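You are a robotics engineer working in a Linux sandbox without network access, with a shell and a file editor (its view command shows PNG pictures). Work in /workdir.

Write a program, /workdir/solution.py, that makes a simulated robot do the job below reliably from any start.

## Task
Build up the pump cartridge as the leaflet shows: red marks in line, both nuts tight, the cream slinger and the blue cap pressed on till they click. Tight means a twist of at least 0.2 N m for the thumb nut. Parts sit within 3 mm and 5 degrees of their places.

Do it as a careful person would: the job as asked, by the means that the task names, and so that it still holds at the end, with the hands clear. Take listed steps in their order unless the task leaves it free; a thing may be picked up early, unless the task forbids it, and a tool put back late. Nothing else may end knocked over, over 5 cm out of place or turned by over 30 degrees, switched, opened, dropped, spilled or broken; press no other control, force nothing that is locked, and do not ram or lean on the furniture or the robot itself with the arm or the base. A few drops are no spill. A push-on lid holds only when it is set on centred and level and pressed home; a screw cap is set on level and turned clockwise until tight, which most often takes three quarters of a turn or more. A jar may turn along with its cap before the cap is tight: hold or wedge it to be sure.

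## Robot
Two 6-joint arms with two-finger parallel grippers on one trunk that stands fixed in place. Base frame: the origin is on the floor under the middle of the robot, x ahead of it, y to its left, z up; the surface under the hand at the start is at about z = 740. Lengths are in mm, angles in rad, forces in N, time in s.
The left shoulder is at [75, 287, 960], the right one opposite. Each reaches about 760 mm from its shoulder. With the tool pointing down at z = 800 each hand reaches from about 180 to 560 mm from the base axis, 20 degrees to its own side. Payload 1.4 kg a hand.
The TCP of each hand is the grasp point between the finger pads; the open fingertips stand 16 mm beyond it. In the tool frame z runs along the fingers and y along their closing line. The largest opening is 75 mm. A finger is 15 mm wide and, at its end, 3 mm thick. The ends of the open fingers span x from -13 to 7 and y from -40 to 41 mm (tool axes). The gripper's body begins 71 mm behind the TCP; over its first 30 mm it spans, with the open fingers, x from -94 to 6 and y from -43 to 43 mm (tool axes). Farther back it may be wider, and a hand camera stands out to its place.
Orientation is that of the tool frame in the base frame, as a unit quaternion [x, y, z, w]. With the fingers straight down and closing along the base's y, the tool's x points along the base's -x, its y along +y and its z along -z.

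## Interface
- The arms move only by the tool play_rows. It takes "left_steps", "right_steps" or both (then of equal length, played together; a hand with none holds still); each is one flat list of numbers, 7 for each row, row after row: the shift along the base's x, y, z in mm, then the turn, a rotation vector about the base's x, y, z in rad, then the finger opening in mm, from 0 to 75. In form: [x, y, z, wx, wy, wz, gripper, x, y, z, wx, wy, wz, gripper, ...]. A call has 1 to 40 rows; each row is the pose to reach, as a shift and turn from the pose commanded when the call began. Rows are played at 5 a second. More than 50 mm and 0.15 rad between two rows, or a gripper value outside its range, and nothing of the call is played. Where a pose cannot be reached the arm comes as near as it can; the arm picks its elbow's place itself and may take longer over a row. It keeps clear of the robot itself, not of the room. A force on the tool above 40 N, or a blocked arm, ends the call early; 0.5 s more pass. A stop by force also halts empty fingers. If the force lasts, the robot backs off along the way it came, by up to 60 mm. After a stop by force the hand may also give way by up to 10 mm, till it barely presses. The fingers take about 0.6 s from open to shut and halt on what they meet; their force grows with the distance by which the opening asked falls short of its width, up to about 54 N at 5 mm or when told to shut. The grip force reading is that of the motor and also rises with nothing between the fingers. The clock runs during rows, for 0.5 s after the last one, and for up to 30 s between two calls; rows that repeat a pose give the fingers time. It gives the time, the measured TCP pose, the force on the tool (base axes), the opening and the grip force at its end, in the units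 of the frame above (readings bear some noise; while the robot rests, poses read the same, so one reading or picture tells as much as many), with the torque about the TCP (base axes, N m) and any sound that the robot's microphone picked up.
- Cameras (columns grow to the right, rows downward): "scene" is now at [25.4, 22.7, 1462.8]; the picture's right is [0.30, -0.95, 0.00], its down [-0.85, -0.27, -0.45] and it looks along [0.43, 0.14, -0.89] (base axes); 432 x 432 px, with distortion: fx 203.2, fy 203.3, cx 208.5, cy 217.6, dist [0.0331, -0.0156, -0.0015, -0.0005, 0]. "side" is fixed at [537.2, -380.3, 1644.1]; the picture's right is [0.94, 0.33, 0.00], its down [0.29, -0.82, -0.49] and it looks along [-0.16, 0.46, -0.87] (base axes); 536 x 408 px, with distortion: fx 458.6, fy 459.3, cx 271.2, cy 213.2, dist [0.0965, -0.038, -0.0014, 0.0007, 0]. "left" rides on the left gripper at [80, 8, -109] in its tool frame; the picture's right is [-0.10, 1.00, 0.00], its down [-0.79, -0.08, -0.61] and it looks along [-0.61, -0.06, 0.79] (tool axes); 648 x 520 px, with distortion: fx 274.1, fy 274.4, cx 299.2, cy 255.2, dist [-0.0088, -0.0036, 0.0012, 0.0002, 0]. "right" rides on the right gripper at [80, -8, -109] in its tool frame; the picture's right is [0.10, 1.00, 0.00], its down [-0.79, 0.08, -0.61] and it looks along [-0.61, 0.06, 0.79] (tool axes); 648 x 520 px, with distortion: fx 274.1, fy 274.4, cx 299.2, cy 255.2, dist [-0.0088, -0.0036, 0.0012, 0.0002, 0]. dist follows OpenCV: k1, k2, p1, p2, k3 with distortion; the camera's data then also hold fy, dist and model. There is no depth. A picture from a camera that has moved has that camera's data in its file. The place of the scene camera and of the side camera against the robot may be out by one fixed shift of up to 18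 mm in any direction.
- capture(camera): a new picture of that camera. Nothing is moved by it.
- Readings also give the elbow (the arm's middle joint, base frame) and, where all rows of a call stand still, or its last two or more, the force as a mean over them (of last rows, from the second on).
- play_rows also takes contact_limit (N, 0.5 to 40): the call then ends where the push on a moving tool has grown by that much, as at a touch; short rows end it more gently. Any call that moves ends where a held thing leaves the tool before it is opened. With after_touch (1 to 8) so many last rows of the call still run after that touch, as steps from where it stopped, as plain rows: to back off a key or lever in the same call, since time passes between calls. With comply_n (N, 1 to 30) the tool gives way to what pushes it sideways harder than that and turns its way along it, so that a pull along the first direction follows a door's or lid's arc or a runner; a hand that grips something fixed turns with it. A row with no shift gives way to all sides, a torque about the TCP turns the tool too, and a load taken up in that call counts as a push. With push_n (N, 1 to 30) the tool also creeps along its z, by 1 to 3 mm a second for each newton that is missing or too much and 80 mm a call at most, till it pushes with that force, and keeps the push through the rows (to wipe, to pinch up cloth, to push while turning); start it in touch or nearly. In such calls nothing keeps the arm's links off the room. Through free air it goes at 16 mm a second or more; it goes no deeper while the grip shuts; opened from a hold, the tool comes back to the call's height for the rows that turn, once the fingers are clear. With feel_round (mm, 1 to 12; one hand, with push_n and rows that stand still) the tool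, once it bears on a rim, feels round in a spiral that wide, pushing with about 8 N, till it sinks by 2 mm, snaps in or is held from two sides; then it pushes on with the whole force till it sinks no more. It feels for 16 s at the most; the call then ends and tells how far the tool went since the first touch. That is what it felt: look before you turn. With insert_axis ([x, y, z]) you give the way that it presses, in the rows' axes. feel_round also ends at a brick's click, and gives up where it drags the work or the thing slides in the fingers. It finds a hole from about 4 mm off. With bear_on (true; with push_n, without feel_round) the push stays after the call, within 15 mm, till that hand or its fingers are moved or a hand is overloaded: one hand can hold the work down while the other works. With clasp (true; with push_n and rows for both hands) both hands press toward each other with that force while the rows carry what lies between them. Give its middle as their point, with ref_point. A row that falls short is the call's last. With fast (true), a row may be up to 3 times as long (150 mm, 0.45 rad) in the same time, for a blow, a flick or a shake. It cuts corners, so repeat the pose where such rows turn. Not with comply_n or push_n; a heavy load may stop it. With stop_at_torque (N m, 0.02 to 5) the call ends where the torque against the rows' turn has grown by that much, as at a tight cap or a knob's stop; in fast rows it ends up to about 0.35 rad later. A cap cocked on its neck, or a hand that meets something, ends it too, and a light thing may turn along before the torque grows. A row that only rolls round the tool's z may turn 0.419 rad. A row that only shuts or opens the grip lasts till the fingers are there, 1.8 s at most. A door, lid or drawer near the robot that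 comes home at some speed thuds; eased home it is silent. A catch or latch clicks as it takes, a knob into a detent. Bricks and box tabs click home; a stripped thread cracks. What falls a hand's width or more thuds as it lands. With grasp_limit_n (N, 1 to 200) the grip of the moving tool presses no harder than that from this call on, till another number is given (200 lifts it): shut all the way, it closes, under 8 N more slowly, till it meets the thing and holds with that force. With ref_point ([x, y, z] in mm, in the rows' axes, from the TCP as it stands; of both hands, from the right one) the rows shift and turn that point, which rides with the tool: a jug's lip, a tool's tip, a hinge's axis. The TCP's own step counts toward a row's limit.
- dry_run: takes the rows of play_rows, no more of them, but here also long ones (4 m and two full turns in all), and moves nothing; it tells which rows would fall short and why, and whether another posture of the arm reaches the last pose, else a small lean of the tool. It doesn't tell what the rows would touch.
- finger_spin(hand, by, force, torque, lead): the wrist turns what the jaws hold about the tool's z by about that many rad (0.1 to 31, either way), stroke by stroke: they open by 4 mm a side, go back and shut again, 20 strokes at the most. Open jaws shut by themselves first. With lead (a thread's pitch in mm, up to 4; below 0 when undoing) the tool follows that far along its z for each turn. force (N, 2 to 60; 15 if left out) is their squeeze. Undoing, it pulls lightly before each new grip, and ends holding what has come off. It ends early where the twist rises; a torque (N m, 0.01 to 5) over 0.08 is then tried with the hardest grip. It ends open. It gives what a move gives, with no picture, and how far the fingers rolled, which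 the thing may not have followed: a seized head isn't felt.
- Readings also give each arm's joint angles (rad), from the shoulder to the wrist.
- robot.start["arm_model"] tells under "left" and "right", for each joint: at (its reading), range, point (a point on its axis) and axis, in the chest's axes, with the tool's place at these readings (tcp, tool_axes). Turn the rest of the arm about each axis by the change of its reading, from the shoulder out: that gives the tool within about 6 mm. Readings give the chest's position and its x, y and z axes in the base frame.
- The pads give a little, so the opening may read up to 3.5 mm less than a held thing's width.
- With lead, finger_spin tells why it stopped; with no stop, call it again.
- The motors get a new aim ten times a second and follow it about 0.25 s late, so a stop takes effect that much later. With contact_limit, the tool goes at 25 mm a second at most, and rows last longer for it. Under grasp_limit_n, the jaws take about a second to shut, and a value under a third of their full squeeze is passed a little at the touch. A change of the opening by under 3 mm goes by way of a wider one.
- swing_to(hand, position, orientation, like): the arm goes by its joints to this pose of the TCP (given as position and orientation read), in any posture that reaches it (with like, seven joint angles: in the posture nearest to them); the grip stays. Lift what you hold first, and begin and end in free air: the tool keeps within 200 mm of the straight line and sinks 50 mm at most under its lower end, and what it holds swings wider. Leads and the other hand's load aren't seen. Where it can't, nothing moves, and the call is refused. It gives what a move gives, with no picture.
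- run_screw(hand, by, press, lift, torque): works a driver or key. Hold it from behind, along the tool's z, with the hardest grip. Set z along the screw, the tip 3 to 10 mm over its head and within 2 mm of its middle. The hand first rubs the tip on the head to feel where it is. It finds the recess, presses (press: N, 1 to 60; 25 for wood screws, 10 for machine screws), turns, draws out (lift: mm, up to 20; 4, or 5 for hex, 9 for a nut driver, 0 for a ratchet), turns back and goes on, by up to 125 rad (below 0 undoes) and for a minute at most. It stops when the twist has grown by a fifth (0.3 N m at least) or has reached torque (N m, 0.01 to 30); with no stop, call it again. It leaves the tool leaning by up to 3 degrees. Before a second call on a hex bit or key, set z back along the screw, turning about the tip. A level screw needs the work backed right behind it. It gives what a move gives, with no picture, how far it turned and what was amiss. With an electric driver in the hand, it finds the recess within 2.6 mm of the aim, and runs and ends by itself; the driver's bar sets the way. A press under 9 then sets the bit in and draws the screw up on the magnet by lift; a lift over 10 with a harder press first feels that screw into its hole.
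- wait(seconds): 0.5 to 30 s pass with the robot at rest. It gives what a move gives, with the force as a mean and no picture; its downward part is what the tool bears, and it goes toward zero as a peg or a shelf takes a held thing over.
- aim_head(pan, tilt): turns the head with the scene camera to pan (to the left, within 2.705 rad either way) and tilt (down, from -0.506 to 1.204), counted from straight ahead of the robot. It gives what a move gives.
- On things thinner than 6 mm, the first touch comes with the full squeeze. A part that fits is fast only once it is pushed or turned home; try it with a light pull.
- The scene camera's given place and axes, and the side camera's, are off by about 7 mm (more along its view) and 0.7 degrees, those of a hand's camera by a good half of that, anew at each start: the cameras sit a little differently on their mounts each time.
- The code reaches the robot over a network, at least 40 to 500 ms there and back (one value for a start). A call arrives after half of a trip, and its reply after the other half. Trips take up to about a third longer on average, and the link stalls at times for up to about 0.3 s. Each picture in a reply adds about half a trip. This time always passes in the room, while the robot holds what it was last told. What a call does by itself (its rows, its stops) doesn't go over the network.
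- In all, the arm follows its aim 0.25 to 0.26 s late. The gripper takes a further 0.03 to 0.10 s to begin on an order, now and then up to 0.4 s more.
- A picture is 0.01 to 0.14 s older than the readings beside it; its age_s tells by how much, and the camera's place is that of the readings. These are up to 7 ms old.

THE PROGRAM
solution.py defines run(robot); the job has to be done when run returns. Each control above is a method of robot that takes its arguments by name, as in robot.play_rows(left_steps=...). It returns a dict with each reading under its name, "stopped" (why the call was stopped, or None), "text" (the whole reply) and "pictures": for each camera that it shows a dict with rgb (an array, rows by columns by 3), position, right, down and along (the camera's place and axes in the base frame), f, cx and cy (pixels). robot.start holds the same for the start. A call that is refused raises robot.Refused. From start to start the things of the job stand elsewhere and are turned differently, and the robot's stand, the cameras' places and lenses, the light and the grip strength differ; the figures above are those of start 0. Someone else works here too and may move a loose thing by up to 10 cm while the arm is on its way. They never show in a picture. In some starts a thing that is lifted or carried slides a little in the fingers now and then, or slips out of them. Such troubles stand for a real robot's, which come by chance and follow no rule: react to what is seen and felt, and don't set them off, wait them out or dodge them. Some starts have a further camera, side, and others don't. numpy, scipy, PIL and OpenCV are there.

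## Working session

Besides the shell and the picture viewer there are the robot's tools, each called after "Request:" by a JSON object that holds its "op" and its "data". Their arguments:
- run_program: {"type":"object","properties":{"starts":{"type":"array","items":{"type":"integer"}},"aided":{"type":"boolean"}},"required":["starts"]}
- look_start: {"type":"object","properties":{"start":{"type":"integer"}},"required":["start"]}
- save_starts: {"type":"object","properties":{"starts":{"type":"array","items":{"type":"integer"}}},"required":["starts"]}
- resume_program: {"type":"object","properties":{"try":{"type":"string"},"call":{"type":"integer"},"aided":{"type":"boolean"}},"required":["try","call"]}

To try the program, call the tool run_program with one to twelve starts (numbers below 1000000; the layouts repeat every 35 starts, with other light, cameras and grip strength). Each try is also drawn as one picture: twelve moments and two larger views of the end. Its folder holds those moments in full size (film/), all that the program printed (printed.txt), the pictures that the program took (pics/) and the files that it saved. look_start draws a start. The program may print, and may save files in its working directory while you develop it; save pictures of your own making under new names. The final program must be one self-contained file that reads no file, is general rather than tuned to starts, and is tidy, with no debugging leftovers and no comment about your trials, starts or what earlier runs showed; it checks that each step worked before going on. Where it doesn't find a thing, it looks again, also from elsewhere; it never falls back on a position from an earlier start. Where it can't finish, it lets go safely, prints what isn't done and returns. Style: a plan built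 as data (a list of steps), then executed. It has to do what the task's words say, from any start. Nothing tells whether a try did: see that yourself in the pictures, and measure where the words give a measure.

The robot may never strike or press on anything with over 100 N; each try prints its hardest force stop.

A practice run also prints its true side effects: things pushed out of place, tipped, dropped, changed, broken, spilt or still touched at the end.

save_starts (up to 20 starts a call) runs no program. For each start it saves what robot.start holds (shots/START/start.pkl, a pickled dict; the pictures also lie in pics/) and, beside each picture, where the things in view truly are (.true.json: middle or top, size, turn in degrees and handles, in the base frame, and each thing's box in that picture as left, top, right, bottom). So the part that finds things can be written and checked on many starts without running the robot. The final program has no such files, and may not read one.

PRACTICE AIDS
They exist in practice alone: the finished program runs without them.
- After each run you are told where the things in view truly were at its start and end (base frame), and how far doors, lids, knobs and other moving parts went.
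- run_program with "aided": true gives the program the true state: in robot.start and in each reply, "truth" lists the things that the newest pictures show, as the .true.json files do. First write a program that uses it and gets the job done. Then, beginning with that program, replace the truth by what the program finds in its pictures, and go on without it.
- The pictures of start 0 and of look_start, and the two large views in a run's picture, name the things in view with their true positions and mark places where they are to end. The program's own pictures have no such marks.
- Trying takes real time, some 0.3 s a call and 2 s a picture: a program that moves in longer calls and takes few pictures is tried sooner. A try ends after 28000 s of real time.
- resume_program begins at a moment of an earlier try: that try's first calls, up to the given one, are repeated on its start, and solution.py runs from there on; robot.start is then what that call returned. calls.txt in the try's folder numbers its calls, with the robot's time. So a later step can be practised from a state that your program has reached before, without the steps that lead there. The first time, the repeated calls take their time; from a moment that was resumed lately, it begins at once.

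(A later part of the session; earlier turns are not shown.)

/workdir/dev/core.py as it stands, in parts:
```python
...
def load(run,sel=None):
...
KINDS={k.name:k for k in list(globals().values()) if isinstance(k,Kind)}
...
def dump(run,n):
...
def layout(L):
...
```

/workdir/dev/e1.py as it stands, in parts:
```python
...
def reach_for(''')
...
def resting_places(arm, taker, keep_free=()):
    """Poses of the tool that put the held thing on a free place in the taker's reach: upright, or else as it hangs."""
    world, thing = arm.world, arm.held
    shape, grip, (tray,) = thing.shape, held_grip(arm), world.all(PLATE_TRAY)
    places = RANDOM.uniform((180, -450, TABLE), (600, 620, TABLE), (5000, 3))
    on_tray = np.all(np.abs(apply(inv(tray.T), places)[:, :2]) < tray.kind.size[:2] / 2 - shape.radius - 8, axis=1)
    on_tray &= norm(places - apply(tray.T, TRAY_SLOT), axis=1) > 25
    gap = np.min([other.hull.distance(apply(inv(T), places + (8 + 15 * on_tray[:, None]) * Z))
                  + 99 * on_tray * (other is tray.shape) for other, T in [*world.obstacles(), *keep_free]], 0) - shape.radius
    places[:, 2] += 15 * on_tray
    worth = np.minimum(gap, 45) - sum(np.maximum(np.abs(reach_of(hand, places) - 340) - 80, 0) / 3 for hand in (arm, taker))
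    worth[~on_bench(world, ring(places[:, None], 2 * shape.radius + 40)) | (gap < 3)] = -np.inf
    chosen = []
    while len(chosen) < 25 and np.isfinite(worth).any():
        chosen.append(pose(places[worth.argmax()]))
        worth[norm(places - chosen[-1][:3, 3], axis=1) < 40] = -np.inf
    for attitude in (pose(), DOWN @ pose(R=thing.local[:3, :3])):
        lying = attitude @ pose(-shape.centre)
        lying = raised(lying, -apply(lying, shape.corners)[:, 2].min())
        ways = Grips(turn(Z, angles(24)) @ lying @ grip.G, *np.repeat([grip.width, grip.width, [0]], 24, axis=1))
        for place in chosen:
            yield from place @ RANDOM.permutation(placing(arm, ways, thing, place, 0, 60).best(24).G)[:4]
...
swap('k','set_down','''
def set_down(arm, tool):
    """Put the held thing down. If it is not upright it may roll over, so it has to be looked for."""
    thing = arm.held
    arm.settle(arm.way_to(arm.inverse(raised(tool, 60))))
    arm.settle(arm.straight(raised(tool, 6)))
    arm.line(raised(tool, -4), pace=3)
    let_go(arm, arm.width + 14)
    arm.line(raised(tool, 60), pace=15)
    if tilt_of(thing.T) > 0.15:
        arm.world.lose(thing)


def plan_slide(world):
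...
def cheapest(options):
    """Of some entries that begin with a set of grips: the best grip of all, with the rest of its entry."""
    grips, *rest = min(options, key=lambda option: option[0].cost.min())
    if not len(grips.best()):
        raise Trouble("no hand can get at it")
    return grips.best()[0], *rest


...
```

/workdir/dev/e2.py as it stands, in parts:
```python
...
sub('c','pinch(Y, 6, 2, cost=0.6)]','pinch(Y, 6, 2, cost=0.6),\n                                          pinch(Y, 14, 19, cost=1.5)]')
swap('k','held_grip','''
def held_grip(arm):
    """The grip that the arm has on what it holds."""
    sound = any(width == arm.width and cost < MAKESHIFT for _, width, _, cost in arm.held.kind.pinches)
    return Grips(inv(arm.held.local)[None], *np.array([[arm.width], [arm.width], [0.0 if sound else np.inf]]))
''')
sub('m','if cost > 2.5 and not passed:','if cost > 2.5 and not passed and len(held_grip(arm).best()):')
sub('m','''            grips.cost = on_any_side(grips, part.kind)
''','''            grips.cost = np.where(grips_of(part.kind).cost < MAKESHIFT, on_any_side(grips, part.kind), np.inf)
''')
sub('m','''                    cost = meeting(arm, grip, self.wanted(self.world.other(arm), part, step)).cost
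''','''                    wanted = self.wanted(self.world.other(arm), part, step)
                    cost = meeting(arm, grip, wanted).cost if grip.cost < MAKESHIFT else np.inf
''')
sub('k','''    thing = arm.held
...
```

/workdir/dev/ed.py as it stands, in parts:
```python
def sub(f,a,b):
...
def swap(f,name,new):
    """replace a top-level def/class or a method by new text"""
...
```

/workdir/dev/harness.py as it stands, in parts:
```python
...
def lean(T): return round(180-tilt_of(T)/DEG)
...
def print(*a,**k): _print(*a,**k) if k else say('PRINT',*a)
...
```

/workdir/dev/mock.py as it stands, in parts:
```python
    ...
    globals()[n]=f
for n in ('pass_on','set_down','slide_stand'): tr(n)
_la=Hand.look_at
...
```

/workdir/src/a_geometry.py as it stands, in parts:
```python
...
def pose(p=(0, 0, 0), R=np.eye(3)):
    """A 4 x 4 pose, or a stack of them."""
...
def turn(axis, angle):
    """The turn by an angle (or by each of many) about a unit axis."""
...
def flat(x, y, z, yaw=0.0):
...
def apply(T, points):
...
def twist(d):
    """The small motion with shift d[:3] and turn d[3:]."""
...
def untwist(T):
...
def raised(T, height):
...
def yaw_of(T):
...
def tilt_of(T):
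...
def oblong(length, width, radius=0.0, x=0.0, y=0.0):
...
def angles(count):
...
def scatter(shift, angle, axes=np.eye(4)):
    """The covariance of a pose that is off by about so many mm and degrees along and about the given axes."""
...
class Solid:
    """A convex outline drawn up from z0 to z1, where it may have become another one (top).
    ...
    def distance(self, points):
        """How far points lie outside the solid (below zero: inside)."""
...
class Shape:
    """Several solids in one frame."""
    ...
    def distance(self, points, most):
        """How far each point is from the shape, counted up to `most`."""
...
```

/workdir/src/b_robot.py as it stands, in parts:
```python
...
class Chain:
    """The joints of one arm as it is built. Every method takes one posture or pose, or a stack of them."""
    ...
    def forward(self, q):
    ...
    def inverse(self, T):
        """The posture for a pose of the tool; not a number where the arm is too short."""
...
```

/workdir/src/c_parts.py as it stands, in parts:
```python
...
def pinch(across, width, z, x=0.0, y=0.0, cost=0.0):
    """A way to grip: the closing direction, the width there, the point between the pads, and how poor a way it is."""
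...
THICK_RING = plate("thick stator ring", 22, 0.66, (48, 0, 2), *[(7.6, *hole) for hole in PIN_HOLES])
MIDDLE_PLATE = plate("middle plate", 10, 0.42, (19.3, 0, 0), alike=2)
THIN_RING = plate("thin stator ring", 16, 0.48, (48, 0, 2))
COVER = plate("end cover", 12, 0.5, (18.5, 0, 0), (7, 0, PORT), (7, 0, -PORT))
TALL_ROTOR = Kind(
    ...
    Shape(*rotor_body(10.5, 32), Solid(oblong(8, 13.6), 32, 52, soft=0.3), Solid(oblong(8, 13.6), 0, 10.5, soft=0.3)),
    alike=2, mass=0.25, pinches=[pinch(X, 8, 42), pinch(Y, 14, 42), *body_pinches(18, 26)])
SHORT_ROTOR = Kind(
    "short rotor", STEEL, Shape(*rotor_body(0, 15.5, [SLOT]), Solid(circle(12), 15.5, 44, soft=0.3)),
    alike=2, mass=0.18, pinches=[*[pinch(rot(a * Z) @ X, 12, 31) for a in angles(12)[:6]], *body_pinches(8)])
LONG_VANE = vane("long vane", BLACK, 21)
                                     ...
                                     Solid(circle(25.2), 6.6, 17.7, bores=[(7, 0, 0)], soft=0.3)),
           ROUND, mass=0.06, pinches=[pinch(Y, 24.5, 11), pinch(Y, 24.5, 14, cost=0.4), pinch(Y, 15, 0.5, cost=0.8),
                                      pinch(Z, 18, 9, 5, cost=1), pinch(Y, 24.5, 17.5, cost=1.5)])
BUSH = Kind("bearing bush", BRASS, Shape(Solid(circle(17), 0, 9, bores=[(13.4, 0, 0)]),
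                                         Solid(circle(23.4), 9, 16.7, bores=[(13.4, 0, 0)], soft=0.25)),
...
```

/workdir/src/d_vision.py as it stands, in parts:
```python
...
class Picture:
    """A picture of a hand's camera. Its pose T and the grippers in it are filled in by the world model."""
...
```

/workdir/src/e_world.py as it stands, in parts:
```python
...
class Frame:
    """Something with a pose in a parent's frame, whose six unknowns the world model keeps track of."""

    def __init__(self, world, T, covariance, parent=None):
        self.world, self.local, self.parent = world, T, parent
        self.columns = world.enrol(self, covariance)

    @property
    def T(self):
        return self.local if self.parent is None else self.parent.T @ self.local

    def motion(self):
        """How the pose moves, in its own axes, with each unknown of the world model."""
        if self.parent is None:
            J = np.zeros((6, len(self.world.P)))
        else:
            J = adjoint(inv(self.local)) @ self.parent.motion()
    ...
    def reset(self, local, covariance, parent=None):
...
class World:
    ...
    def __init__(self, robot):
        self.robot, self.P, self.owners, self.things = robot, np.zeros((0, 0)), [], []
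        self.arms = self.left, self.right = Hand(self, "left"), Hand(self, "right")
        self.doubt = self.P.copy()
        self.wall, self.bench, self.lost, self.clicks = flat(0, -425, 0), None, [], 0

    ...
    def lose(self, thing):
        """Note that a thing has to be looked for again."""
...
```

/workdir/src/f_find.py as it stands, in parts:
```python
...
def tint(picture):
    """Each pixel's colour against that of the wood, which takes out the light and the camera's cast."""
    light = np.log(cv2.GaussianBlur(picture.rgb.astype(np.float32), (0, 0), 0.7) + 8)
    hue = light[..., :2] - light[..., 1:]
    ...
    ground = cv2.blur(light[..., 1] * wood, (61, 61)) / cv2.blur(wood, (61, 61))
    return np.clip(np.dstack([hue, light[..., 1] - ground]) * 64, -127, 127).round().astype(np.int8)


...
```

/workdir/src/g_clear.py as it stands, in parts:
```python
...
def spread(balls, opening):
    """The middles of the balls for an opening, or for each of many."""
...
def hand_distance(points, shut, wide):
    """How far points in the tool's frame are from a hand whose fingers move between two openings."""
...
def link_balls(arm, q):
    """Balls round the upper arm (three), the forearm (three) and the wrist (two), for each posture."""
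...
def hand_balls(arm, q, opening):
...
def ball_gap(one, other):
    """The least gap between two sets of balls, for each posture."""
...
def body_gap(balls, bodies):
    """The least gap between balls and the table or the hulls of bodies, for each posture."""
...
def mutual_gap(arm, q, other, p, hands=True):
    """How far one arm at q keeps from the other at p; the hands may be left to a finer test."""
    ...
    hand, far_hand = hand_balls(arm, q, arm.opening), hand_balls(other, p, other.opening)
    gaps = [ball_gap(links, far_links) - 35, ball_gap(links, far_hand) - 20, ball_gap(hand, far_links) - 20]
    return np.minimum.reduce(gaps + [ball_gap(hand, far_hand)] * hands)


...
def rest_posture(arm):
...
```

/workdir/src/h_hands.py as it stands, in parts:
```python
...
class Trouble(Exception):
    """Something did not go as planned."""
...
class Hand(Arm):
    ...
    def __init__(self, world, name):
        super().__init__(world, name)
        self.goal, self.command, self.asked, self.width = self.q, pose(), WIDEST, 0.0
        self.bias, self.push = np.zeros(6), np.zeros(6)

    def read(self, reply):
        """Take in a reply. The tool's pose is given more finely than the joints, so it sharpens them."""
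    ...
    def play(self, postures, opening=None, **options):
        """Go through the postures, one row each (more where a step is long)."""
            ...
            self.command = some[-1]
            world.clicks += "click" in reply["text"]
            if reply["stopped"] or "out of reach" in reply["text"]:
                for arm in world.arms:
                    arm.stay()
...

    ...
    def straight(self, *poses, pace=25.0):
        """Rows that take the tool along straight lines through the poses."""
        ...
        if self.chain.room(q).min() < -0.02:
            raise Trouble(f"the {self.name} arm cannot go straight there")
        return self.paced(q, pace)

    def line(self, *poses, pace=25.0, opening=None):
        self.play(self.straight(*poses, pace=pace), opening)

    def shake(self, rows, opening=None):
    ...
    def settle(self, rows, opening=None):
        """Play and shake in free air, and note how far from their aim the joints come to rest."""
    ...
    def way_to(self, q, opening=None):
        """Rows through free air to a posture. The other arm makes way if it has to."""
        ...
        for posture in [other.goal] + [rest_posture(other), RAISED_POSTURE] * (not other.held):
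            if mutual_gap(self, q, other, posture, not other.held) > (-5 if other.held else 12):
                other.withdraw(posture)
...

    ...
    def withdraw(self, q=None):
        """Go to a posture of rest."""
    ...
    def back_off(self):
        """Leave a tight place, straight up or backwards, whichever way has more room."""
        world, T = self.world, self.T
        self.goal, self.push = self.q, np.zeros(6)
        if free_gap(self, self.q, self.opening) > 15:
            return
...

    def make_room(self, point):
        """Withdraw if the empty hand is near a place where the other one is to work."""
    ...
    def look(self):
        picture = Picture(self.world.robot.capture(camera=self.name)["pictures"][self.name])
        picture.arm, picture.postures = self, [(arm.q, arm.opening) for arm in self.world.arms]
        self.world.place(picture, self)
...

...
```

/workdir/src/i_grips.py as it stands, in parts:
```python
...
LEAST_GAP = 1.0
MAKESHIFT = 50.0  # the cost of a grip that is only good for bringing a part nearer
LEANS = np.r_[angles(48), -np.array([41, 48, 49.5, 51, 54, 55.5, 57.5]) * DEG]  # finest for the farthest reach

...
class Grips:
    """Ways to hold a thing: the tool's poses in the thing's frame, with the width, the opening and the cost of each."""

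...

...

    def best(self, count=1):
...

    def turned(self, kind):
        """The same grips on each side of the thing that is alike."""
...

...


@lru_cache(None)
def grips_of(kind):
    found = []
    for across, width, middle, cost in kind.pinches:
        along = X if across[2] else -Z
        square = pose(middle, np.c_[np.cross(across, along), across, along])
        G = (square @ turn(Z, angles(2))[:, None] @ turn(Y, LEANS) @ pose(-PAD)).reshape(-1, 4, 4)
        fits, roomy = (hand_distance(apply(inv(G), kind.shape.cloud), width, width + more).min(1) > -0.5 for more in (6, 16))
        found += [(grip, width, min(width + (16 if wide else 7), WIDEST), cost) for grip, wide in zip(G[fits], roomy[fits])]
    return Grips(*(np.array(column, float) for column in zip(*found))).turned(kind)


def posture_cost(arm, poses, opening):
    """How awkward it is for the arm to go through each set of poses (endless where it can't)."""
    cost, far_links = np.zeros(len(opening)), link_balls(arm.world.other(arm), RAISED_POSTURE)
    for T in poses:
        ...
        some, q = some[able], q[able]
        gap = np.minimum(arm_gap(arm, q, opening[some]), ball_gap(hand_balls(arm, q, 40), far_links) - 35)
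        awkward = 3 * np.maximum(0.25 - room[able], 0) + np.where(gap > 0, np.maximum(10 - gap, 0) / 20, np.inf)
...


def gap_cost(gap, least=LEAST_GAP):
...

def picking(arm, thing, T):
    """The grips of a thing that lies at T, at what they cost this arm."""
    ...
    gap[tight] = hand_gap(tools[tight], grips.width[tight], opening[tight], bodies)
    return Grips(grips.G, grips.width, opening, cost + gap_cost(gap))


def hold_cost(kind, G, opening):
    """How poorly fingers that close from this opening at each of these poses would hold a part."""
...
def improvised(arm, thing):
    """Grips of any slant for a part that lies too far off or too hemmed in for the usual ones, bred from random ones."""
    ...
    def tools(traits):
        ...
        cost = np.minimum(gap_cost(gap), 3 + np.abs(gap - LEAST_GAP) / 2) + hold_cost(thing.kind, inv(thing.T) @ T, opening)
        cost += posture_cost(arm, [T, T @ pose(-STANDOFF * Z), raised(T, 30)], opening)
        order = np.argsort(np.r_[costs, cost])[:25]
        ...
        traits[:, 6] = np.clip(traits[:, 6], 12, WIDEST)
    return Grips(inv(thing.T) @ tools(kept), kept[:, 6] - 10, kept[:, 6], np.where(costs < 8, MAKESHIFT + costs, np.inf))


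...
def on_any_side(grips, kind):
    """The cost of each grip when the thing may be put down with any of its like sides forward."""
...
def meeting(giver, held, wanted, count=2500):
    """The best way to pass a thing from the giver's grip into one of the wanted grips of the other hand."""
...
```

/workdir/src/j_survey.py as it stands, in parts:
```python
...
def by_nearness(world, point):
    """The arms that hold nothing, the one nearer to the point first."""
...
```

```bash
cd /workdir; W=140 dev/lg 028_start129 408 444 'tap|choose|close_on|PRINT|!!|cover q|identify|seek'; W=140 dev/lg 028_start134 328 361 'stand q'; W=200 dev/lg 028_start136 200 216; cd dev;  python show.py '028*129' 410 425 438 441 442 503 -b 330 -s 1.3 -c 3
```

```text
 408 choose_grip end cover at [618 505 748] cost 6.08 left w=60.0 lean=47 [1.1s]
 410 see l end cover q=0.25 n=503 d=190 [0 0 0 0 0 0]
 410 PRINT trying again: the end cover is not where it was
 416 identify [650 452.5 749] end cover 0.79 tilt 0 
 416 seek end cover [(array([648., 453., 746]), 0)] true [([653.0, 450.0, 746.0], 153.0, 0)] [1.8s]
 416 choose_grip end cover at [648 453 740] cost 7.01 left w=60.0 lean=48 
 418 see l end cover q=0.68 n=508 d=195 [-0.6 2 -1.3 0.2 -0.1 -0.3]
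 420 see l end cover q=0.72 n=541 d=170 [-0.5 0.1 -0.7 0 0 0]
 422 close_on 59.0 of 60.0 
 426 see l end cover q=0.62 n=649 d=152 [1.9 0.1 -0.6 0.2 -0.3 0.2]
 428 see r end cover q=0.57 n=653 d=192 [-2.3 -0.3 1.2 0.2 0.4 0.3]
 430 see r end cover q=0.58 n=671 d=168 [-0.2 -0.1 0.4 0 0.1 0.1]
 432 close_on 59.8 of 60.0 
 438 see r end cover q=0.86 n=756 d=154 [-0.6 0 -3.8 0 6.4 -0.1]
 442 see l end cover q=0.63 n=654 d=202 [-2 0.6 2.2 0.1 -0.1 -0.3]
 442 see r end cover q=0.84 n=757 d=154 [0.1 0.1 -0.3 0 0.1 0.3]
 444 tap 26 aim [0 0] [2 0.5 42.5] [4.6 2.3 41] F [-0.4 -1.3 -2.6] 
 328 see l stand q=0.54 n=807 d=228 [1.4 1.2 -0.6 0 -0.1 -0.2]
 332 see r stand q=0.64 n=833 d=249 [0.6 -0.8 1.2 -0.1 0.1 0.3]
 332 see l stand q=0.58 n=916 d=210 [-0.3 -0.6 0.3 -0.1 0.1 0.1]
 357 see l stand q=0.58 n=897 d=224 [0.4 -0.4 -1.1 -0.1 -0.1 0]
 361 see r stand q=0.69 n=882 d=237 [0.2 -2 -0.1 -0.1 0.2 0.1]
 361 see l stand q=0.51 n=955 d=204 [-0.1 0 0.6 0 0.1 0]
 205 close_looks [832 -48 775] 5.9 [201, 203, 205] 
 205 identify [877.5 -32.5 749] dowel pin -0.03 tilt 87 
 205 identify [860 -32.5 762] dowel pin -0.06 tilt 62 
 211 close_looks [860 -32 762] 5.9 [207, 209, 211] 
 211 identify [850 -40 762] dowel pin -0.04 tilt 59 
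 211 identify [665 75 749] dowel pin 0.13 tilt 65 
 213 !! play_rows stopped in row 14 (left hand): the arm was blocked (hand on something outside); the commanded pose is now the measured one ['stopped in row 14 (left hand): the arm was blocked (hand 
 213 close_looks TROUBLE stopped in row 14 (left hand): the arm was blocked (hand on something outside); the commanded pose is now the measured one
 213 seek TROUBLE stopped in row 14 (left hand): the arm was blocked (hand on something outside); the commanded pose is now the measured one
 213 PRINT trying again: stopped in row 14 (left hand): the arm was blocked (hand on something outside); the commanded pose is now the measured one
 213 Hand.back_off 
 213 Hand.back_off 
 215 see l stand q=0.06 n=1940 d=223 [0 0 0 0 0 0]Traceback (most recent call last):
  File "/workdir/dev/show.py", line 7, in <module>
    p=dump(a.run,n);th,name,c=p.things,p.name,p.c
  File "/workdir/dev/core.py", line 68, in dump
    d=glob.glob(f'/workdir/runs/{run}')[0]+f'/d/{n:04d}';T,fo,mi,di,tr,th,gr,name,c=pickle.load(open(d+'.pkl','rb'));rgb=cv2.imread(d+'.jpg')[...,::-1]
                                                                                                ~~~~^^^^^^^^^^^^^^^
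FileNotFoundError: [Errno 2] No such file or directory: '/workdir/runs/028_start129/d/0425.pkl'
```

View /workdir/v/a.png

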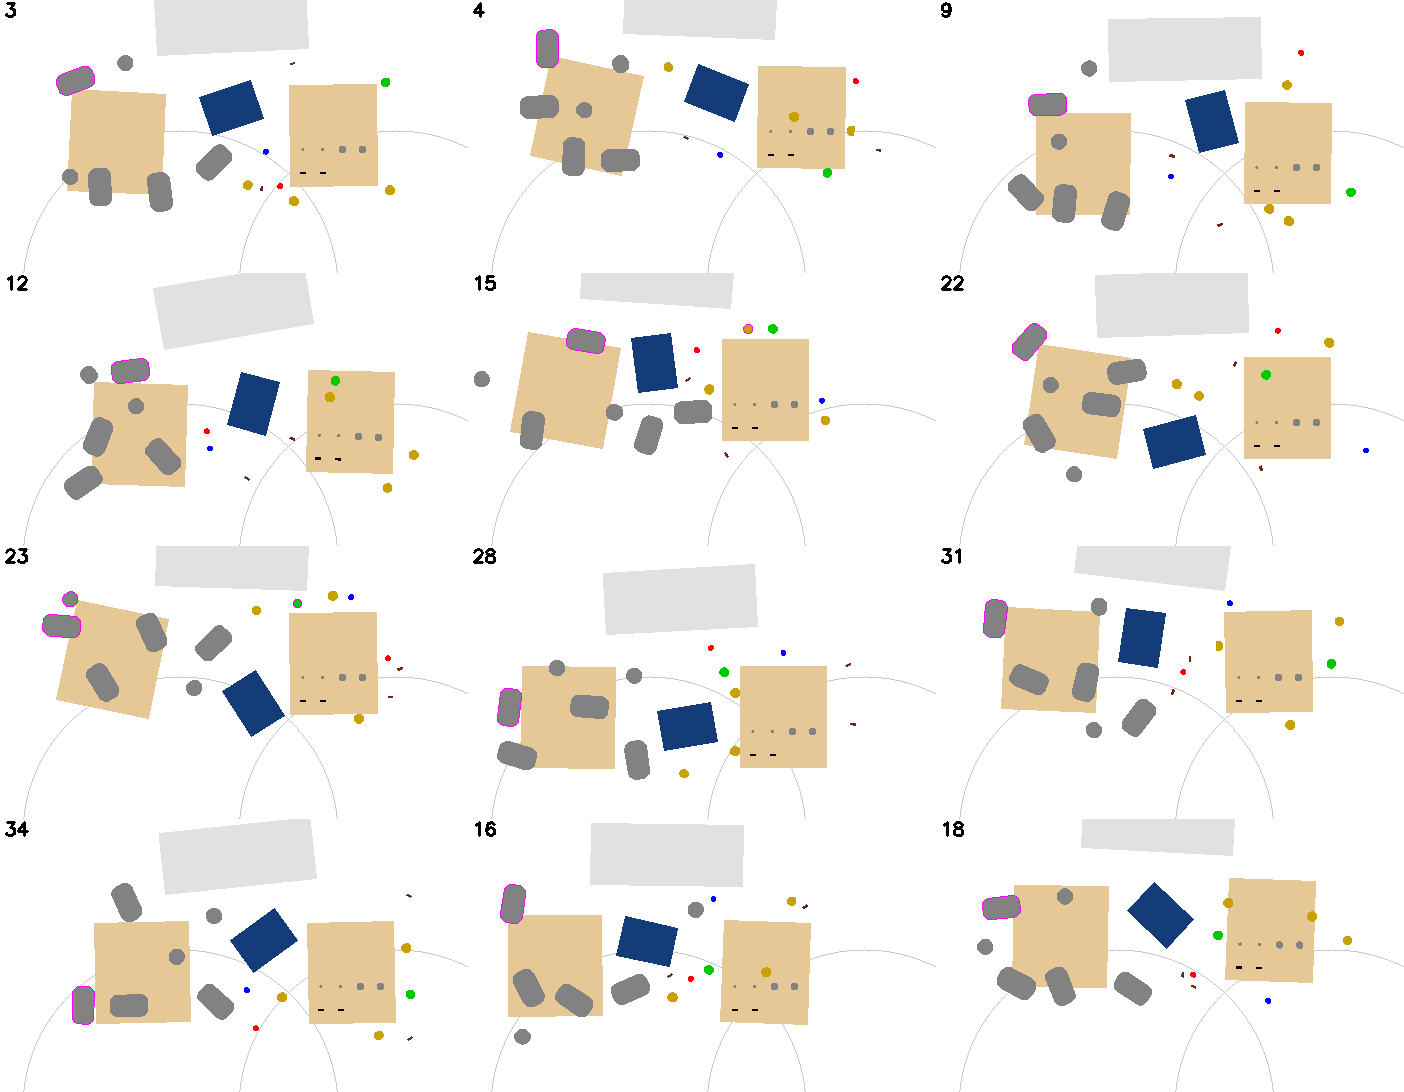

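```bash
cd /workdir/dev;  python show.py '028*129' 438 442 503 -b 330 -s 1.3 -c 3; cat > t37.py <<'E'
from core import *
C=pickle.load(open('../runs/028_start129/calls.pkl','rb'))
p=dump('028*129',442);th=dict(p.things);T=p.grippers[1][1];G=inv(th['end cover'])@T;print(G,apply(G,PAD))
C=pickle.load(open('../runs/028_start136/calls.pkl','rb'))
for n,name,cq,q,F,M,goal,held in C:
    if 210<=n<=214: T=Chain(1 if name=='left' else -1).forward(q);print(n,name,T[:3,3],T[:3,2],F)
p=dump('028*136',211)
for k,T in p.things[:4]: print(k,T[:3,3],yaw_of(T)/DEG)
print([(t['name'],t['centre'],t['yaw']) for t in p.truth if 'stand' in t['name'] or 'leaf' in t['name']])
w=layout(136%35);print([(t.kind.name,t.T[:3,3],round(yaw_of(t.T)/DEG)) for t in w.things[:4]])
E
python t37.py; W=120 ../dev/lg 028_start136 30 70 'identify|PRINT'; cat ../runs/028_start136/printed.txt | tail -5
```

```text
[[  0.72   0.     0.69 -32.94]
 [  0.    -1.     0.    -0.09]
 [  0.69  -0.    -0.72  16.75]
 [  0.     0.     0.     1.  ]] [-24.05  -0.06   8.65]
210 right [736.12 -96.2  848.76] [ 0.78  0.26 -0.56] [ 3.5  1.  -0.5]
212 right [ 300.55 -283.65  957.79] [-0.01  0.   -1.  ] [-2.5  1.1 -2.2]
213 left [699.55   5.44 914.82] [ 0.39 -0.71 -0.59] [-9.   2.5 -0.8]
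214 left [296.94 118.05 883.57] [ 0.02 -0.1  -0.99] [ 3.3 -2.   1. ]
stand [365.64 230.79 740.01] -7.200754202816078
leaflet [833.9  199.22 739.92] -6.979022161791988
parts tray [ 527.03 -125.19  740.08] 1.000036961436047
plate tray [526.2  482.03 740.04] -2.5520997258561424
[('cartridge stand', [383.0, 232.0, 794.0], -8.0)]
[('stand', array([606., 229., 740.]), -8), ('leaflet', array([846.92, 197.39, 740.  ]), -7), ('parts tray', array([ 539.82, -123.05,  740.  ]), 1), ('plate tray', array([543.87, 482.45, 740.  ]), -3)]
 33 identify [605 210 753] stand 0.26 tilt 1 
 33 identify [605 210 753] stand 0.33 tilt 2 
 33 identify [605 210 753] stand 0.24 tilt 1 
 33 identify [675 200 753] stand 0.21 tilt 1 
 33 identify [675 200 753] stand 0.16 tilt 0 
 33 identify [675 200 753] stand 0.19 tilt 1 
 33 identify [550 217.5 753] stand 0.21 tilt 0 
 33 identify [550 217.5 753] stand 0.21 tilt 1 
 33 identify [550 217.5 753] stand 0.22 tilt 1 
 33 identify [572.5 165 753] stand 0.12 tilt 0 
 33 identify [572.5 165 753] stand 0.13 tilt 1 
 33 identify [572.5 165 753] stand 0.22 tilt 1 
 33 identify [345 -517.5 753] None -0.94 tilt None 
 33 identify [867.5 320 753] leaflet 0.23 tilt 1 
 33 identify [920 337.5 753] leaflet 0.22 tilt 1 
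 33 identify [770 155 753] leaflet 0.36 tilt 1 
 33 identify [525 -140 753] parts tray 0.22 tilt 0 
 33 identify [545 502.5 753] parts tray 0.24 tilt 1 
 33 identify [615 495 753] parts tray 0.17 tilt 2 
 33 identify [580 -142.5 753] parts tray 0.21 tilt 1 
 33 PRINT trying again: the parts tray is not to be seen
 65 identify [597.5 225 753] stand 0.28 tilt 2 
 65 identify [597.5 225 753] stand 0.20 tilt 1 
 65 identify [597.5 225 753] stand 0.35 tilt 1 
 65 identify [602.5 170 753] stand 0.16 tilt 1 
 65 identify [602.5 170 753] stand 0.11 tilt 0 
 65 identify [602.5 170 753] stand 0.36 tilt 0 
 65 identify [537.5 240 753] stand 0.13 tilt 1 
 65 identify [537.5 240 753] stand 0.16 tilt 1 
 65 identify [537.5 240 753] stand 0.21 tilt 1 
 65 identify [667.5 202.5 753] stand 0.22 tilt 1 
 65 identify [667.5 202.5 753] stand 0.18 tilt 1 
 65 identify [667.5 202.5 753] stand 0.19 tilt 1 
 65 identify [812.5 185 753] leaflet 0.48 tilt 0 
 65 identify [530 -125 753] parts tray 0.31 tilt 0 
 65 identify [512.5 480 753] parts tray 0.28 tilt 1 
 65 identify [567.5 475 753] parts tray 0.29 tilt 2 
 65 identify [475 -125 753] parts tray 0.30 tilt 1 
 65 identify [535 470 753] plate tray 0.48 tilt 1 
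 65 identify [642.5 640 749] middle plate 0.49 tilt 1 [3.8s]
 65 identify [367.5 237.5 749] end cover 0.74 tilt 0 [1.1s]
 65 identify [465 385 775] thick stator ring 0.75 tilt 0 
 65 identify [470 542.5 775] thin stator ring 0.72 tilt 0 
 65 identify [667.5 347.5 762] tall rotor 0.42 tilt 31 [9.3s]
```

View /workdir/v/a.png

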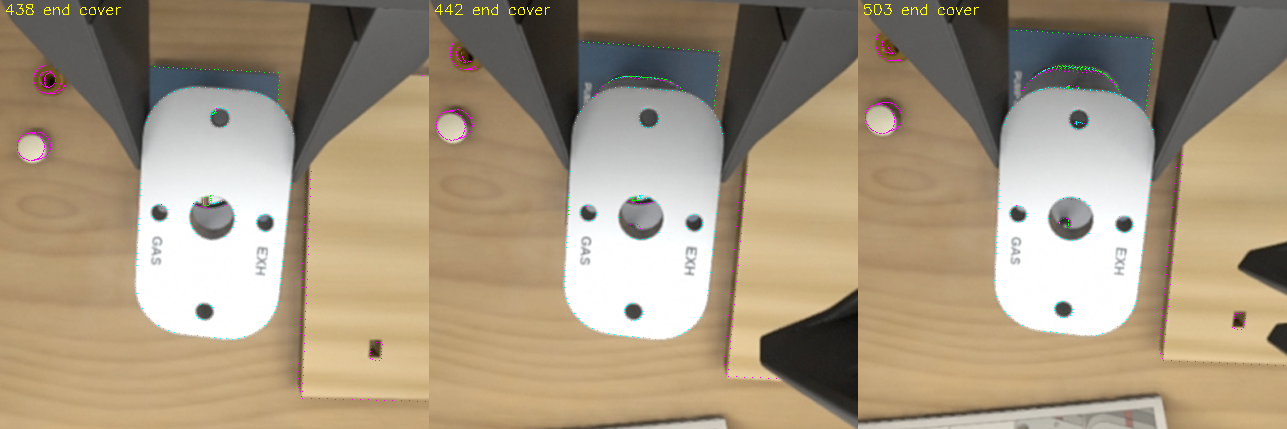

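```bash
cd /workdir/dev; cat > t38.py <<'E'
from core import *
import collections
R=collections.defaultdict(list)
for d in glob.glob(f'../runs/{sys.argv[1]}/calls.pkl'):
    for n,name,cq,q,F,M,goal,held in pickle.load(open(d,'rb')):
        ch=Chain(1 if name=='left' else -1)
        if ch.forward(q)[2,3]>880: R[held].append(F[2])
for k,v in R.items(): print(k,len(v),np.round(np.percentile(v,[25,50,75])-np.median(R[None]),1),k and round(KINDS[k].mass*9.81,1))
E
python t38.py '028*'; grep -A3 "end cover q" ../runs/028_start131/log.txt | grep settle | head -4
```

```text
None 1193 [-0.6  0.   0.7] None
dowel pin 24 [-0.1  0.4  0.7] 0.0
thick stator ring 21 [-6.6 -6.2 -4.9] 6.5
tall rotor 15 [-1.9 -1.6 -1. ] 2.5
long vane 24 [-0.1  0.6  1.1] 0.0
middle plate 12 [-4.  -3.5 -2.3] 4.1
thin stator ring 9 [-4.9 -4.5 -4.2] 4.7
short rotor 9 [-1.5 -0.9 -0.5] 1.8
short vane 30 [-0.4  0.1  0.5] 0.0
end cover 31 [-1.9 -1.3 -1. ] 4.9
washer 22 [-0.2  0.   0.5] 0.0
thumb nut 145 [-1.  -0.4  0.1] 0.6
bearing bush 49 [-0.2  0.5  1.5] 0.3
slinger 73 [0.2 1.1 1.9] 0.0
blue cap 9 [0.4 0.5 0.8] 0.0
red valve 5 [-0.1  0.5  0.6] 0.0
 325    settle l [-0.74 -0.7  -0.85] bias [-0.5 -0.6  1.2 -0.7 -1.3  1.3]
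 327    settle l [-0.09 -0.78  0.71] bias [-0.5 -0.4  1.  -0.1 -0.9  1.4]
 333    settle l [ 0.53 -1.98  5.66] bias [-0.6  0.6 -3.8  9.7 -0.1  0.8]
 357    settle r [ 0.16 -0.38 -2.06] bias [ 0.2  0.2  1.4  0.9 -2.3 -0.7]
```

View /workdir/runs/028_start136/film.png

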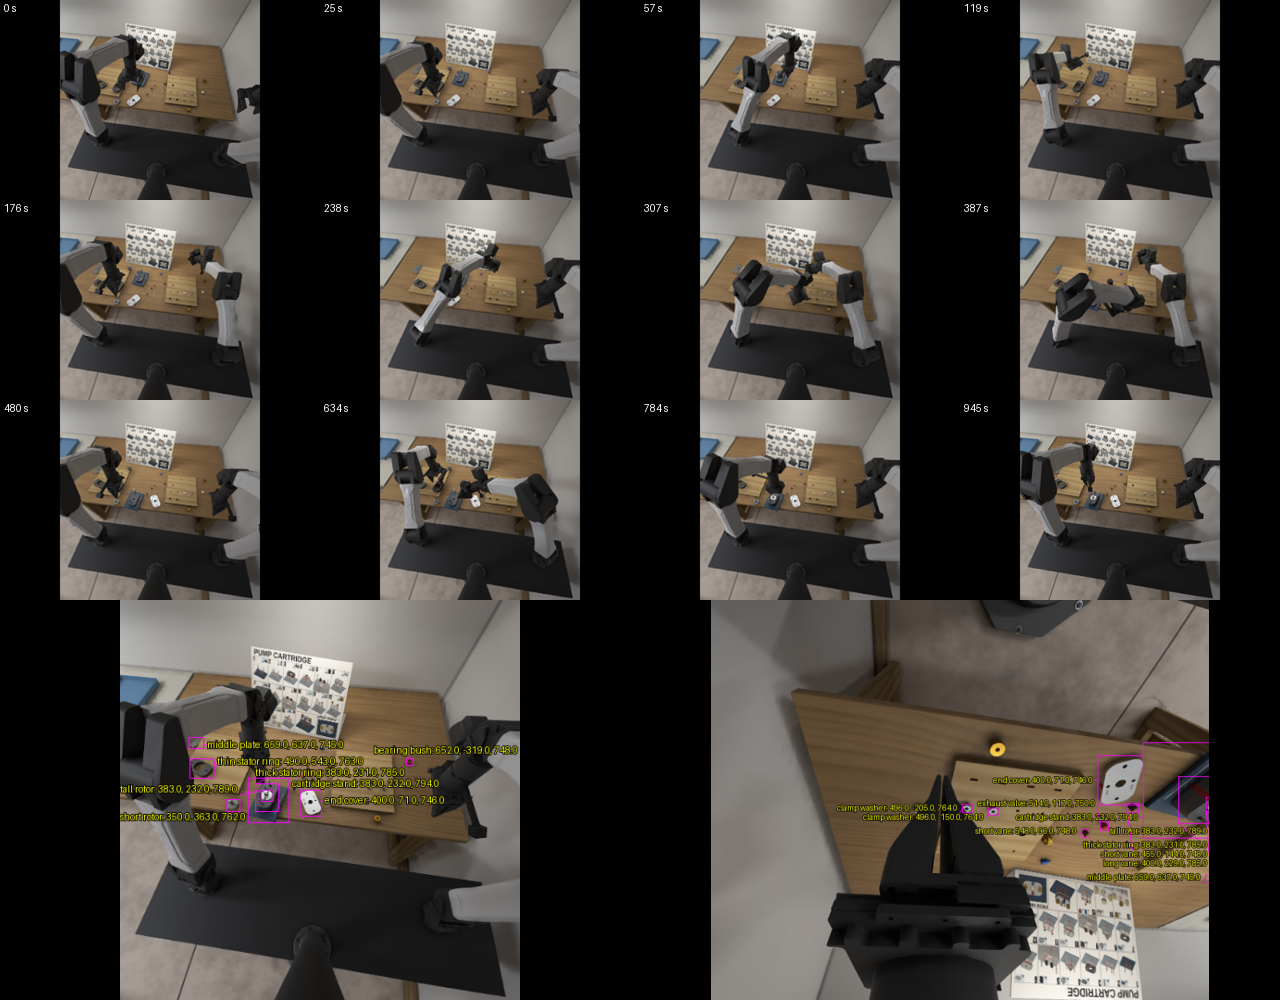

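```bash
cd /workdir/dev; cat > t37.py <<'E'
from core import *
C=pickle.load(open('../runs/028_start136/calls.pkl','rb'))
f,_=pickle.load(open(sorted(glob.glob('../runs/028_start136/ck*'))[1],'rb'));w=f.world;a=w.left
for n,name,cq,q,F,M,goal,held in C:
    if n==213:
        print(q,F,M)
        for t in w.things[:2]:
            print(t.kind.name,t.T[:3,3],yaw_of(t.T)/DEG,body_gap(hand_balls(a,q,2),[t.body]),body_gap(link_balls(a,q),[t.body]))
        b=hand_balls(a,q,2);print(np.c_[apply(inv(t.T),b[0]),b[1]].round()[[0,4,5,10,11,12,14]])
E
python t37.py; sed -n 212,216p ../runs/028_start136/calls.txt | cut -c1-200; python show.py '028*136' 201 207 211 -s 0.7
```

```text
[ 0.36  1.22  0.52  0.59  1.02 -1.94] [-9.   2.5 -0.8] [ 0.03 -0.02  0.01]
stand [365.5  230.7  740.01] -7.231784539299326 121.00843154560073 135.74724558228883
leaflet [833.76 198.89 739.92] -7.012174609674142 82.94773741630533 199.42411713166507
[[-115. -205.  136.   11.]
 [-157. -170.  208.   38.]
 [-193. -204.  215.   38.]
 [-174. -156.  185.   38.]
 [-210. -190.  192.   38.]
 [-105.  -68.  210.   29.]
 [-204. -152.  233.   44.]]
212 451.5 s play_rows
213 455.4 s play_rows
214 459.2 s play_rows
215 459.2 s capture
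216 461.5 s play_rows
```

View /workdir/v/a.png

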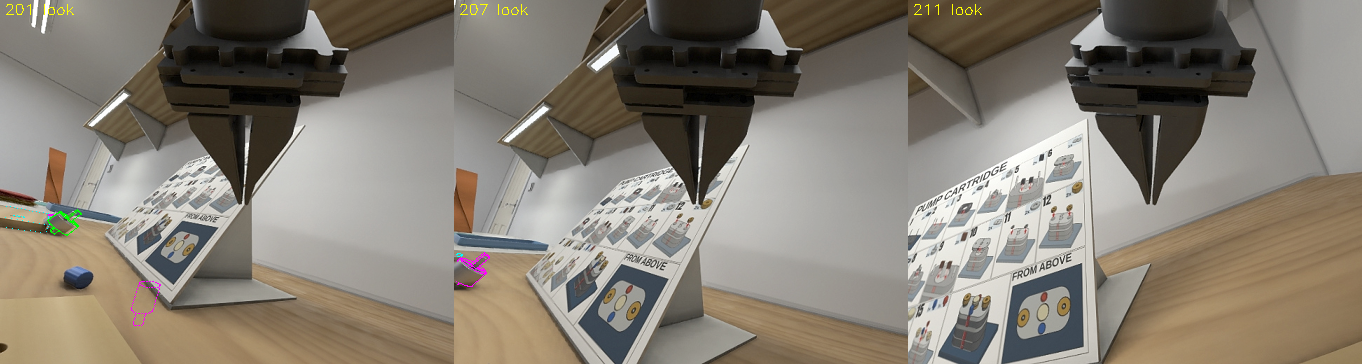

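```bash
cd /workdir/dev; cat > t37.py <<'E'
from core import *
box=Shape(Solid(oblong(170,420),0,262))
for d in sorted(glob.glob('../runs/02[5-8]*/calls.pkl')):
    s=int(d.split('start')[1].split('/')[0]);w=layout(s%35);R=[]
    for n,name,cq,q,F,M,goal,held in pickle.load(open(d,'rb')):
        a=getattr(w,name);T=a.chain.forward(q);c=apply(T,spread(HAND_CORNERS,2.));R.append((round((box.solids[0].distance(apply(inv(w.things[1].T),c))-HAND_CORNERS[:,3]).min()),n))
    print(s,sorted(R)[:4])
E
python t37.py
```

```text
0 [(76, 100), (76, 105), (76, 107), (76, 109)]
0 [(131, 163), (131, 164), (133, 161), (133, 165)]
0 [(94, 86), (99, 78), (135, 75), (171, 70)]
129 [(-43, 62), (-37, 74), (-1, 206), (-1, 208)]
130 [(-16, 46), (-5, 10), (-5, 727), (-4, 174)]
131 [(-17, 131), (-17, 132), (-16, 127), (-16, 129)]
132 [(-43, 72), (-20, 66), (-12, 68), (-8, 74)]
133 [(-18, 209), (3, 217), (3, 218), (4, 219)]
134 [(4, 144), (4, 145), (6, 146), (12, 591)]
135 [(-56, 807), (-56, 808), (-56, 809), (-48, 805)]
136 [(-21, 115), (3, 213), (10, 72), (15, 89)]
137 [(-29, 172), (-27, 1048), (-27, 1049), (-26, 1050)]
138 [(45, 44), (45, 46), (49, 307), (49, 308)]
139 [(-9, 247), (-8, 246), (-7, 245), (-4, 243)]
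140 [(-7, 178), (2, 86), (17, 25), (30, 60)]
```

```bash
cd /workdir/dev; cat > e3.py <<'E'
from ed import *
# masses, colours
sub('c','12, 0.5, (18.5','12, 0.18, (18.5');sub('c','mass=0.25','mass=0.22');sub('c','mass=0.18, pinches','mass=0.15, pinches');sub('c','10, 0.42,','10, 0.41,')
sub('c','pinch(Y, 15, 0.5, cost=0.8),\n                                      pinch(Z, 18, 9, 5, cost=1), pinch(Y, 24.5, 17.5, cost=1.5)])','pinch(Y, 15, 0.5, cost=0.8),\n                                      pinch(Y, 15, -2, cost=1.3), pinch(Z, 18, 9, 5, cost=1),\n                                      pinch(Y, 24.5, 17.5, cost=1.5)])')
sub('f','''    return np.clip(np.dstack([hue, light[..., 1] - ground]) * 64, -127, 127).round().astype(np.int8)''',
'''    tints = np.clip(np.dstack([hue, light[..., 1] - ground]), (-0.65, -0.9, -1.98), (0.72, 0.72, 1.98))
    return (tints * 64).round().astype(np.int8)''')
# margins
sub('g','ball_gap(links, far_links) - 35, ball_gap(links, far_hand) - 20, ball_gap(hand, far_links) - 20','ball_gap(links, far_links) - 55, ball_gap(links, far_hand) - 40, ball_gap(hand, far_links) - 40')
sub('i','far_links) - 35)','far_links) - 45)')
# sounds, retracing
sub('h','''        self.bias, self.push = np.zeros(6), np.zeros(6)

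    def read''','''        self.bias, self.push, self.way_back, self.firm = np.zeros(6), np.zeros(6), [], True

    def read''')
sub('h','''            world.clicks += "click" in reply["text"]
            if reply["stopped"] or "out of reach" in reply["text"]:
''','''            world.listen(reply)
            if reply["stopped"] or "out of reach" in reply["text"]:
                if not reply["stopped"]:
                    way = np.vstack([self.goal, postures])
                    self.way_back = way[norm(way - self.q, axis=1).argmin()::-1][:4]
''')
sub('h','''        picture = Picture(self.world.robot.capture(camera=self.name)["pictures"][self.name])
''','''        reply = self.world.robot.capture(camera=self.name)
        self.world.listen(reply)
        picture = Picture(reply["pictures"][self.name])
''')
sub('e','''    @property
    def stand(self):''','''    def listen(self, reply):
        """Count the parts that are heard to snap in, less those that pop out again."""
        for line in reply["text"].splitlines():
            if line.startswith("heard"):
                self.clicks = max(self.clicks + line.count("snap") - line.count("pop"), 0)

    @property
    def stand(self):''')
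sub('h','''            raise Trouble(f"the {self.name} arm cannot go straight there")
''','''            raise Trouble(f"the {self.name} arm cannot go straight there")
        other = self.world.other(self)
        for posture in (rest_posture(other), RAISED_POSTURE):
            if not other.held and mutual_gap(self, q, other, other.goal, False).min() < -5:
                other.withdraw(posture)
''')
sub('h','''        world, T = self.world, self.T
        self.goal, self.push = self.q, np.zeros(6)
        if free_gap''','''        self.goal, self.push, way_back, self.way_back = self.q, np.zeros(6), self.way_back, []
        if len(way_back):
            self.play(way_back)
        world, T = self.world, self.T
        if free_gap''')
sub('h','> (-5 if other.held else 12):','> (-5 if other.held else 5):')
# grips
swap('i','grips_of','''
@lru_cache(None)
def grips_of(kind):
    """Each pinch at each lean. It costs more where the fingers only just clear the rest of the part."""
    found = []
    for across, width, middle, cost in kind.pinches:
        along = X if across[2] else -Z
        square = pose(middle, np.c_[np.cross(across, along), across, along])
        G = (square @ turn(Z, angles(2))[:, None] @ turn(Y, LEANS) @ pose(-PAD)).reshape(-1, 4, 4)
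        shut, near, wide = (hand_distance(apply(inv(G), kind.shape.cloud), width + least, width + most).min(1)
                            for least, most in ((0, 6), (6, 7), (0, 16)))
        opening = np.minimum(width + np.where(wide > -0.5, 16, 7), WIDEST)
        found += [(G[k], width, opening[k], cost + 1.5 * max(2 - near[k], 0)) for k in np.flatnonzero(shut > -0.5)]
    return Grips(*(np.array(column, float) for column in zip(*found))).turned(kind)
''')
sub('i','MAKESHIFT = 50.0  # the cost of a grip that is only good for bringing a part nearer\n','')
sub('i','''    return Grips(inv(thing.T) @ tools(kept), kept[:, 6] - 10, kept[:, 6], np.where(costs < 8, MAKESHIFT + costs, np.inf))''',
'''    return Grips(inv(thing.T) @ tools(kept), np.zeros(len(kept)), kept[:, 6], np.where(costs < 9, costs, np.inf))''')
sub('i','''in the thing's frame, with the width, the opening and the cost of each."""''','''in the thing's frame, with the width (0: not known), opening and cost."""''')
sub('i','''    return Grips(grips.G, grips.width, opening, cost + gap_cost(gap))


def hold''','''    return Grips(grips.G, grips.width, opening, cost + gap_cost(gap) + miss_cost(arm.world, tools))


def hold''')
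sub('i','''def picking(''','''def miss_cost(world, tools):
    """The cost of gripping much as the fingers did when they missed."""
    scale = np.array([0.5, 0.5, 0.5, 25])
    return sum(2 * np.exp(-(((tools - T) / scale) ** 2).sum((1, 2))) for T in world.misses)


def picking(''')
sub('i','''        cost += posture_cost(arm, [T, T @ pose(-STANDOFF * Z), raised(T, 30)], opening)''','''        cost += posture_cost(arm, [T, T @ pose(-STANDOFF * Z), raised(T, 30)], opening) + miss_cost(arm.world, T)''')
sub('e','self.wall, self.bench, self.lost, self.clicks = flat(0, -425, 0), None, [], 0','self.wall, self.bench, self.lost, self.misses, self.clicks = flat(0, -425, 0), None, [], [], 0')
swap('k','held_grip','''
def held_grip(arm):
    """The grip that the arm has on what it holds."""
    return Grips(inv(arm.held.local)[None], *np.array([[arm.width], [arm.width], [0.0 if arm.firm else np.inf]]))
''')
swap('k','close_on','''
def close_on(arm, thing, grip):
    """Shut the fingers, make sure that the thing is between them, and reckon where it now sits."""
    before = inv(arm.T) @ thing.T
    arm.play([arm.goal] * 6, 0)
    width = arm.opening
    if not max(grip.width - 4, 1.2) < width < (grip.width + 2.5 if grip.width else grip.opening):
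        arm.grip(grip.opening)
        if thing.parent is None:
            arm.world.lose(thing)
        raise Trouble(f"the fingers shut to {width} mm and missed the {thing.kind.name}")
    off = untwist(pose(-PAD) @ before @ grip.G @ pose(PAD)) * (1, 0, 1, 0, 1, 0)
    arm.held, arm.width, arm.firm = thing, grip.width or width + 1, grip.width > 0
    thing.reset(pose(PAD) @ twist(off) @ pose(-PAD) @ inv(grip.G), scatter(0.15, 0.5) if arm.firm else scatter(3, 8), arm)
    may_have_slid(thing, 0.7, 2)
''')
swap('k','pick','''
def pick(arm, thing, grip):
    arm.world.other(arm).make_room(thing.centre)
    reach_for(arm, thing, grip)
    tool = arm.T
    try:
        close_on(arm, thing, grip)
        arm.line(raised(arm.forward(arm.goal), 30), pace=8)
    except Trouble:
        arm.world.misses.append(tool)
        raise
    if not arm.firm:
        sight_held(arm, arm.look())
''')
sub('m','''                world.other(arm).make_room(part.centre)
                pick(arm, part, grip)''','''                pick(arm, part, grip)''')
sub('m','''            grips.cost = np.where(grips_of(part.kind).cost < MAKESHIFT, on_any_side(grips, part.kind), np.inf)''','''            grips.cost = on_any_side(grips, part.kind)''')
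sub('m','''                    wanted = self.wanted(self.world.other(arm), part, step)
                    cost = meeting(arm, grip, wanted).cost if grip.cost < MAKESHIFT else np.inf
''','''                    cost = meeting(arm, grip, self.wanted(self.world.other(arm), part, step)).cost
''')
sub('m','''        if arm is None:
            world.lose(part)
            raise Trouble(f"the {step.kind.name} lies where it cannot be gripped")
        world.other(arm).make_room(part.centre)
''','''        if arm is None:
            arm = by_nearness(world, part.centre)[0]
            try:
                grip, = cheapest([(improvised(arm, part),)])
            except Trouble:
                world.lose(part)
                raise
''')
sub('m','''            if cost > 2.5 and not passed and len(held_grip(arm).best()):''','''            if cost > 2.5 and not passed and arm.firm:''')
sub('k','key=lambda option: option[0].cost.min())','key=lambda option: option[0].cost.min(initial=np.inf))')
sub('k','''    for attitude in (pose(), DOWN @ pose(R=thing.local[:3, :3])):
''','''    for attitude in (pose(), pose(R=thing.T[:3, :3]), DOWN @ pose(R=thing.local[:3, :3]))[::2 if arm.firm else 1]:
''')
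swap('k','set_down','''
def set_down(arm, tool):
    """Put the held thing down. If it is not upright it may roll over, so it has to be looked for."""
    thing = arm.held
    arm.settle(arm.way_to(arm.inverse(raised(tool, 60))))
    arm.settle(arm.straight(raised(tool, 6)))
    arm.line(raised(tool, -4), pace=3)
    let_go(arm, arm.width + 14)
    arm.back_off()
    if tilt_of(thing.T) > 0.15 or not arm.firm:
        arm.world.lose(thing)
''')
E
python e3.py; python - <<'E'
from core import *
for k in KINDS.values():
    if k.pinches:
        g=grips_of(k);n=len(g)//len(k.symmetries);base=[p[3] for p in k.pinches];print(k.name,n,round(np.mean([min(abs(c-b) for b in base)>.01 for c in g.cost[:n]]),2))
E
```

```text
stand 941 0.08
thick stator ring 668 0.05
middle plate 628 0.01
thin stator ring 680 0.05
end cover 628 0.02
tall rotor 1212 0.01
short rotor 934 0.02
long vane 880 0.0
short vane 880 0.0
dowel pin 220 0.0
washer 330 0.0
thumb nut 508 0.09
bearing bush 240 0.08
slinger 440 0.0
blue cap 239 0.08
red valve 367 0.07
```

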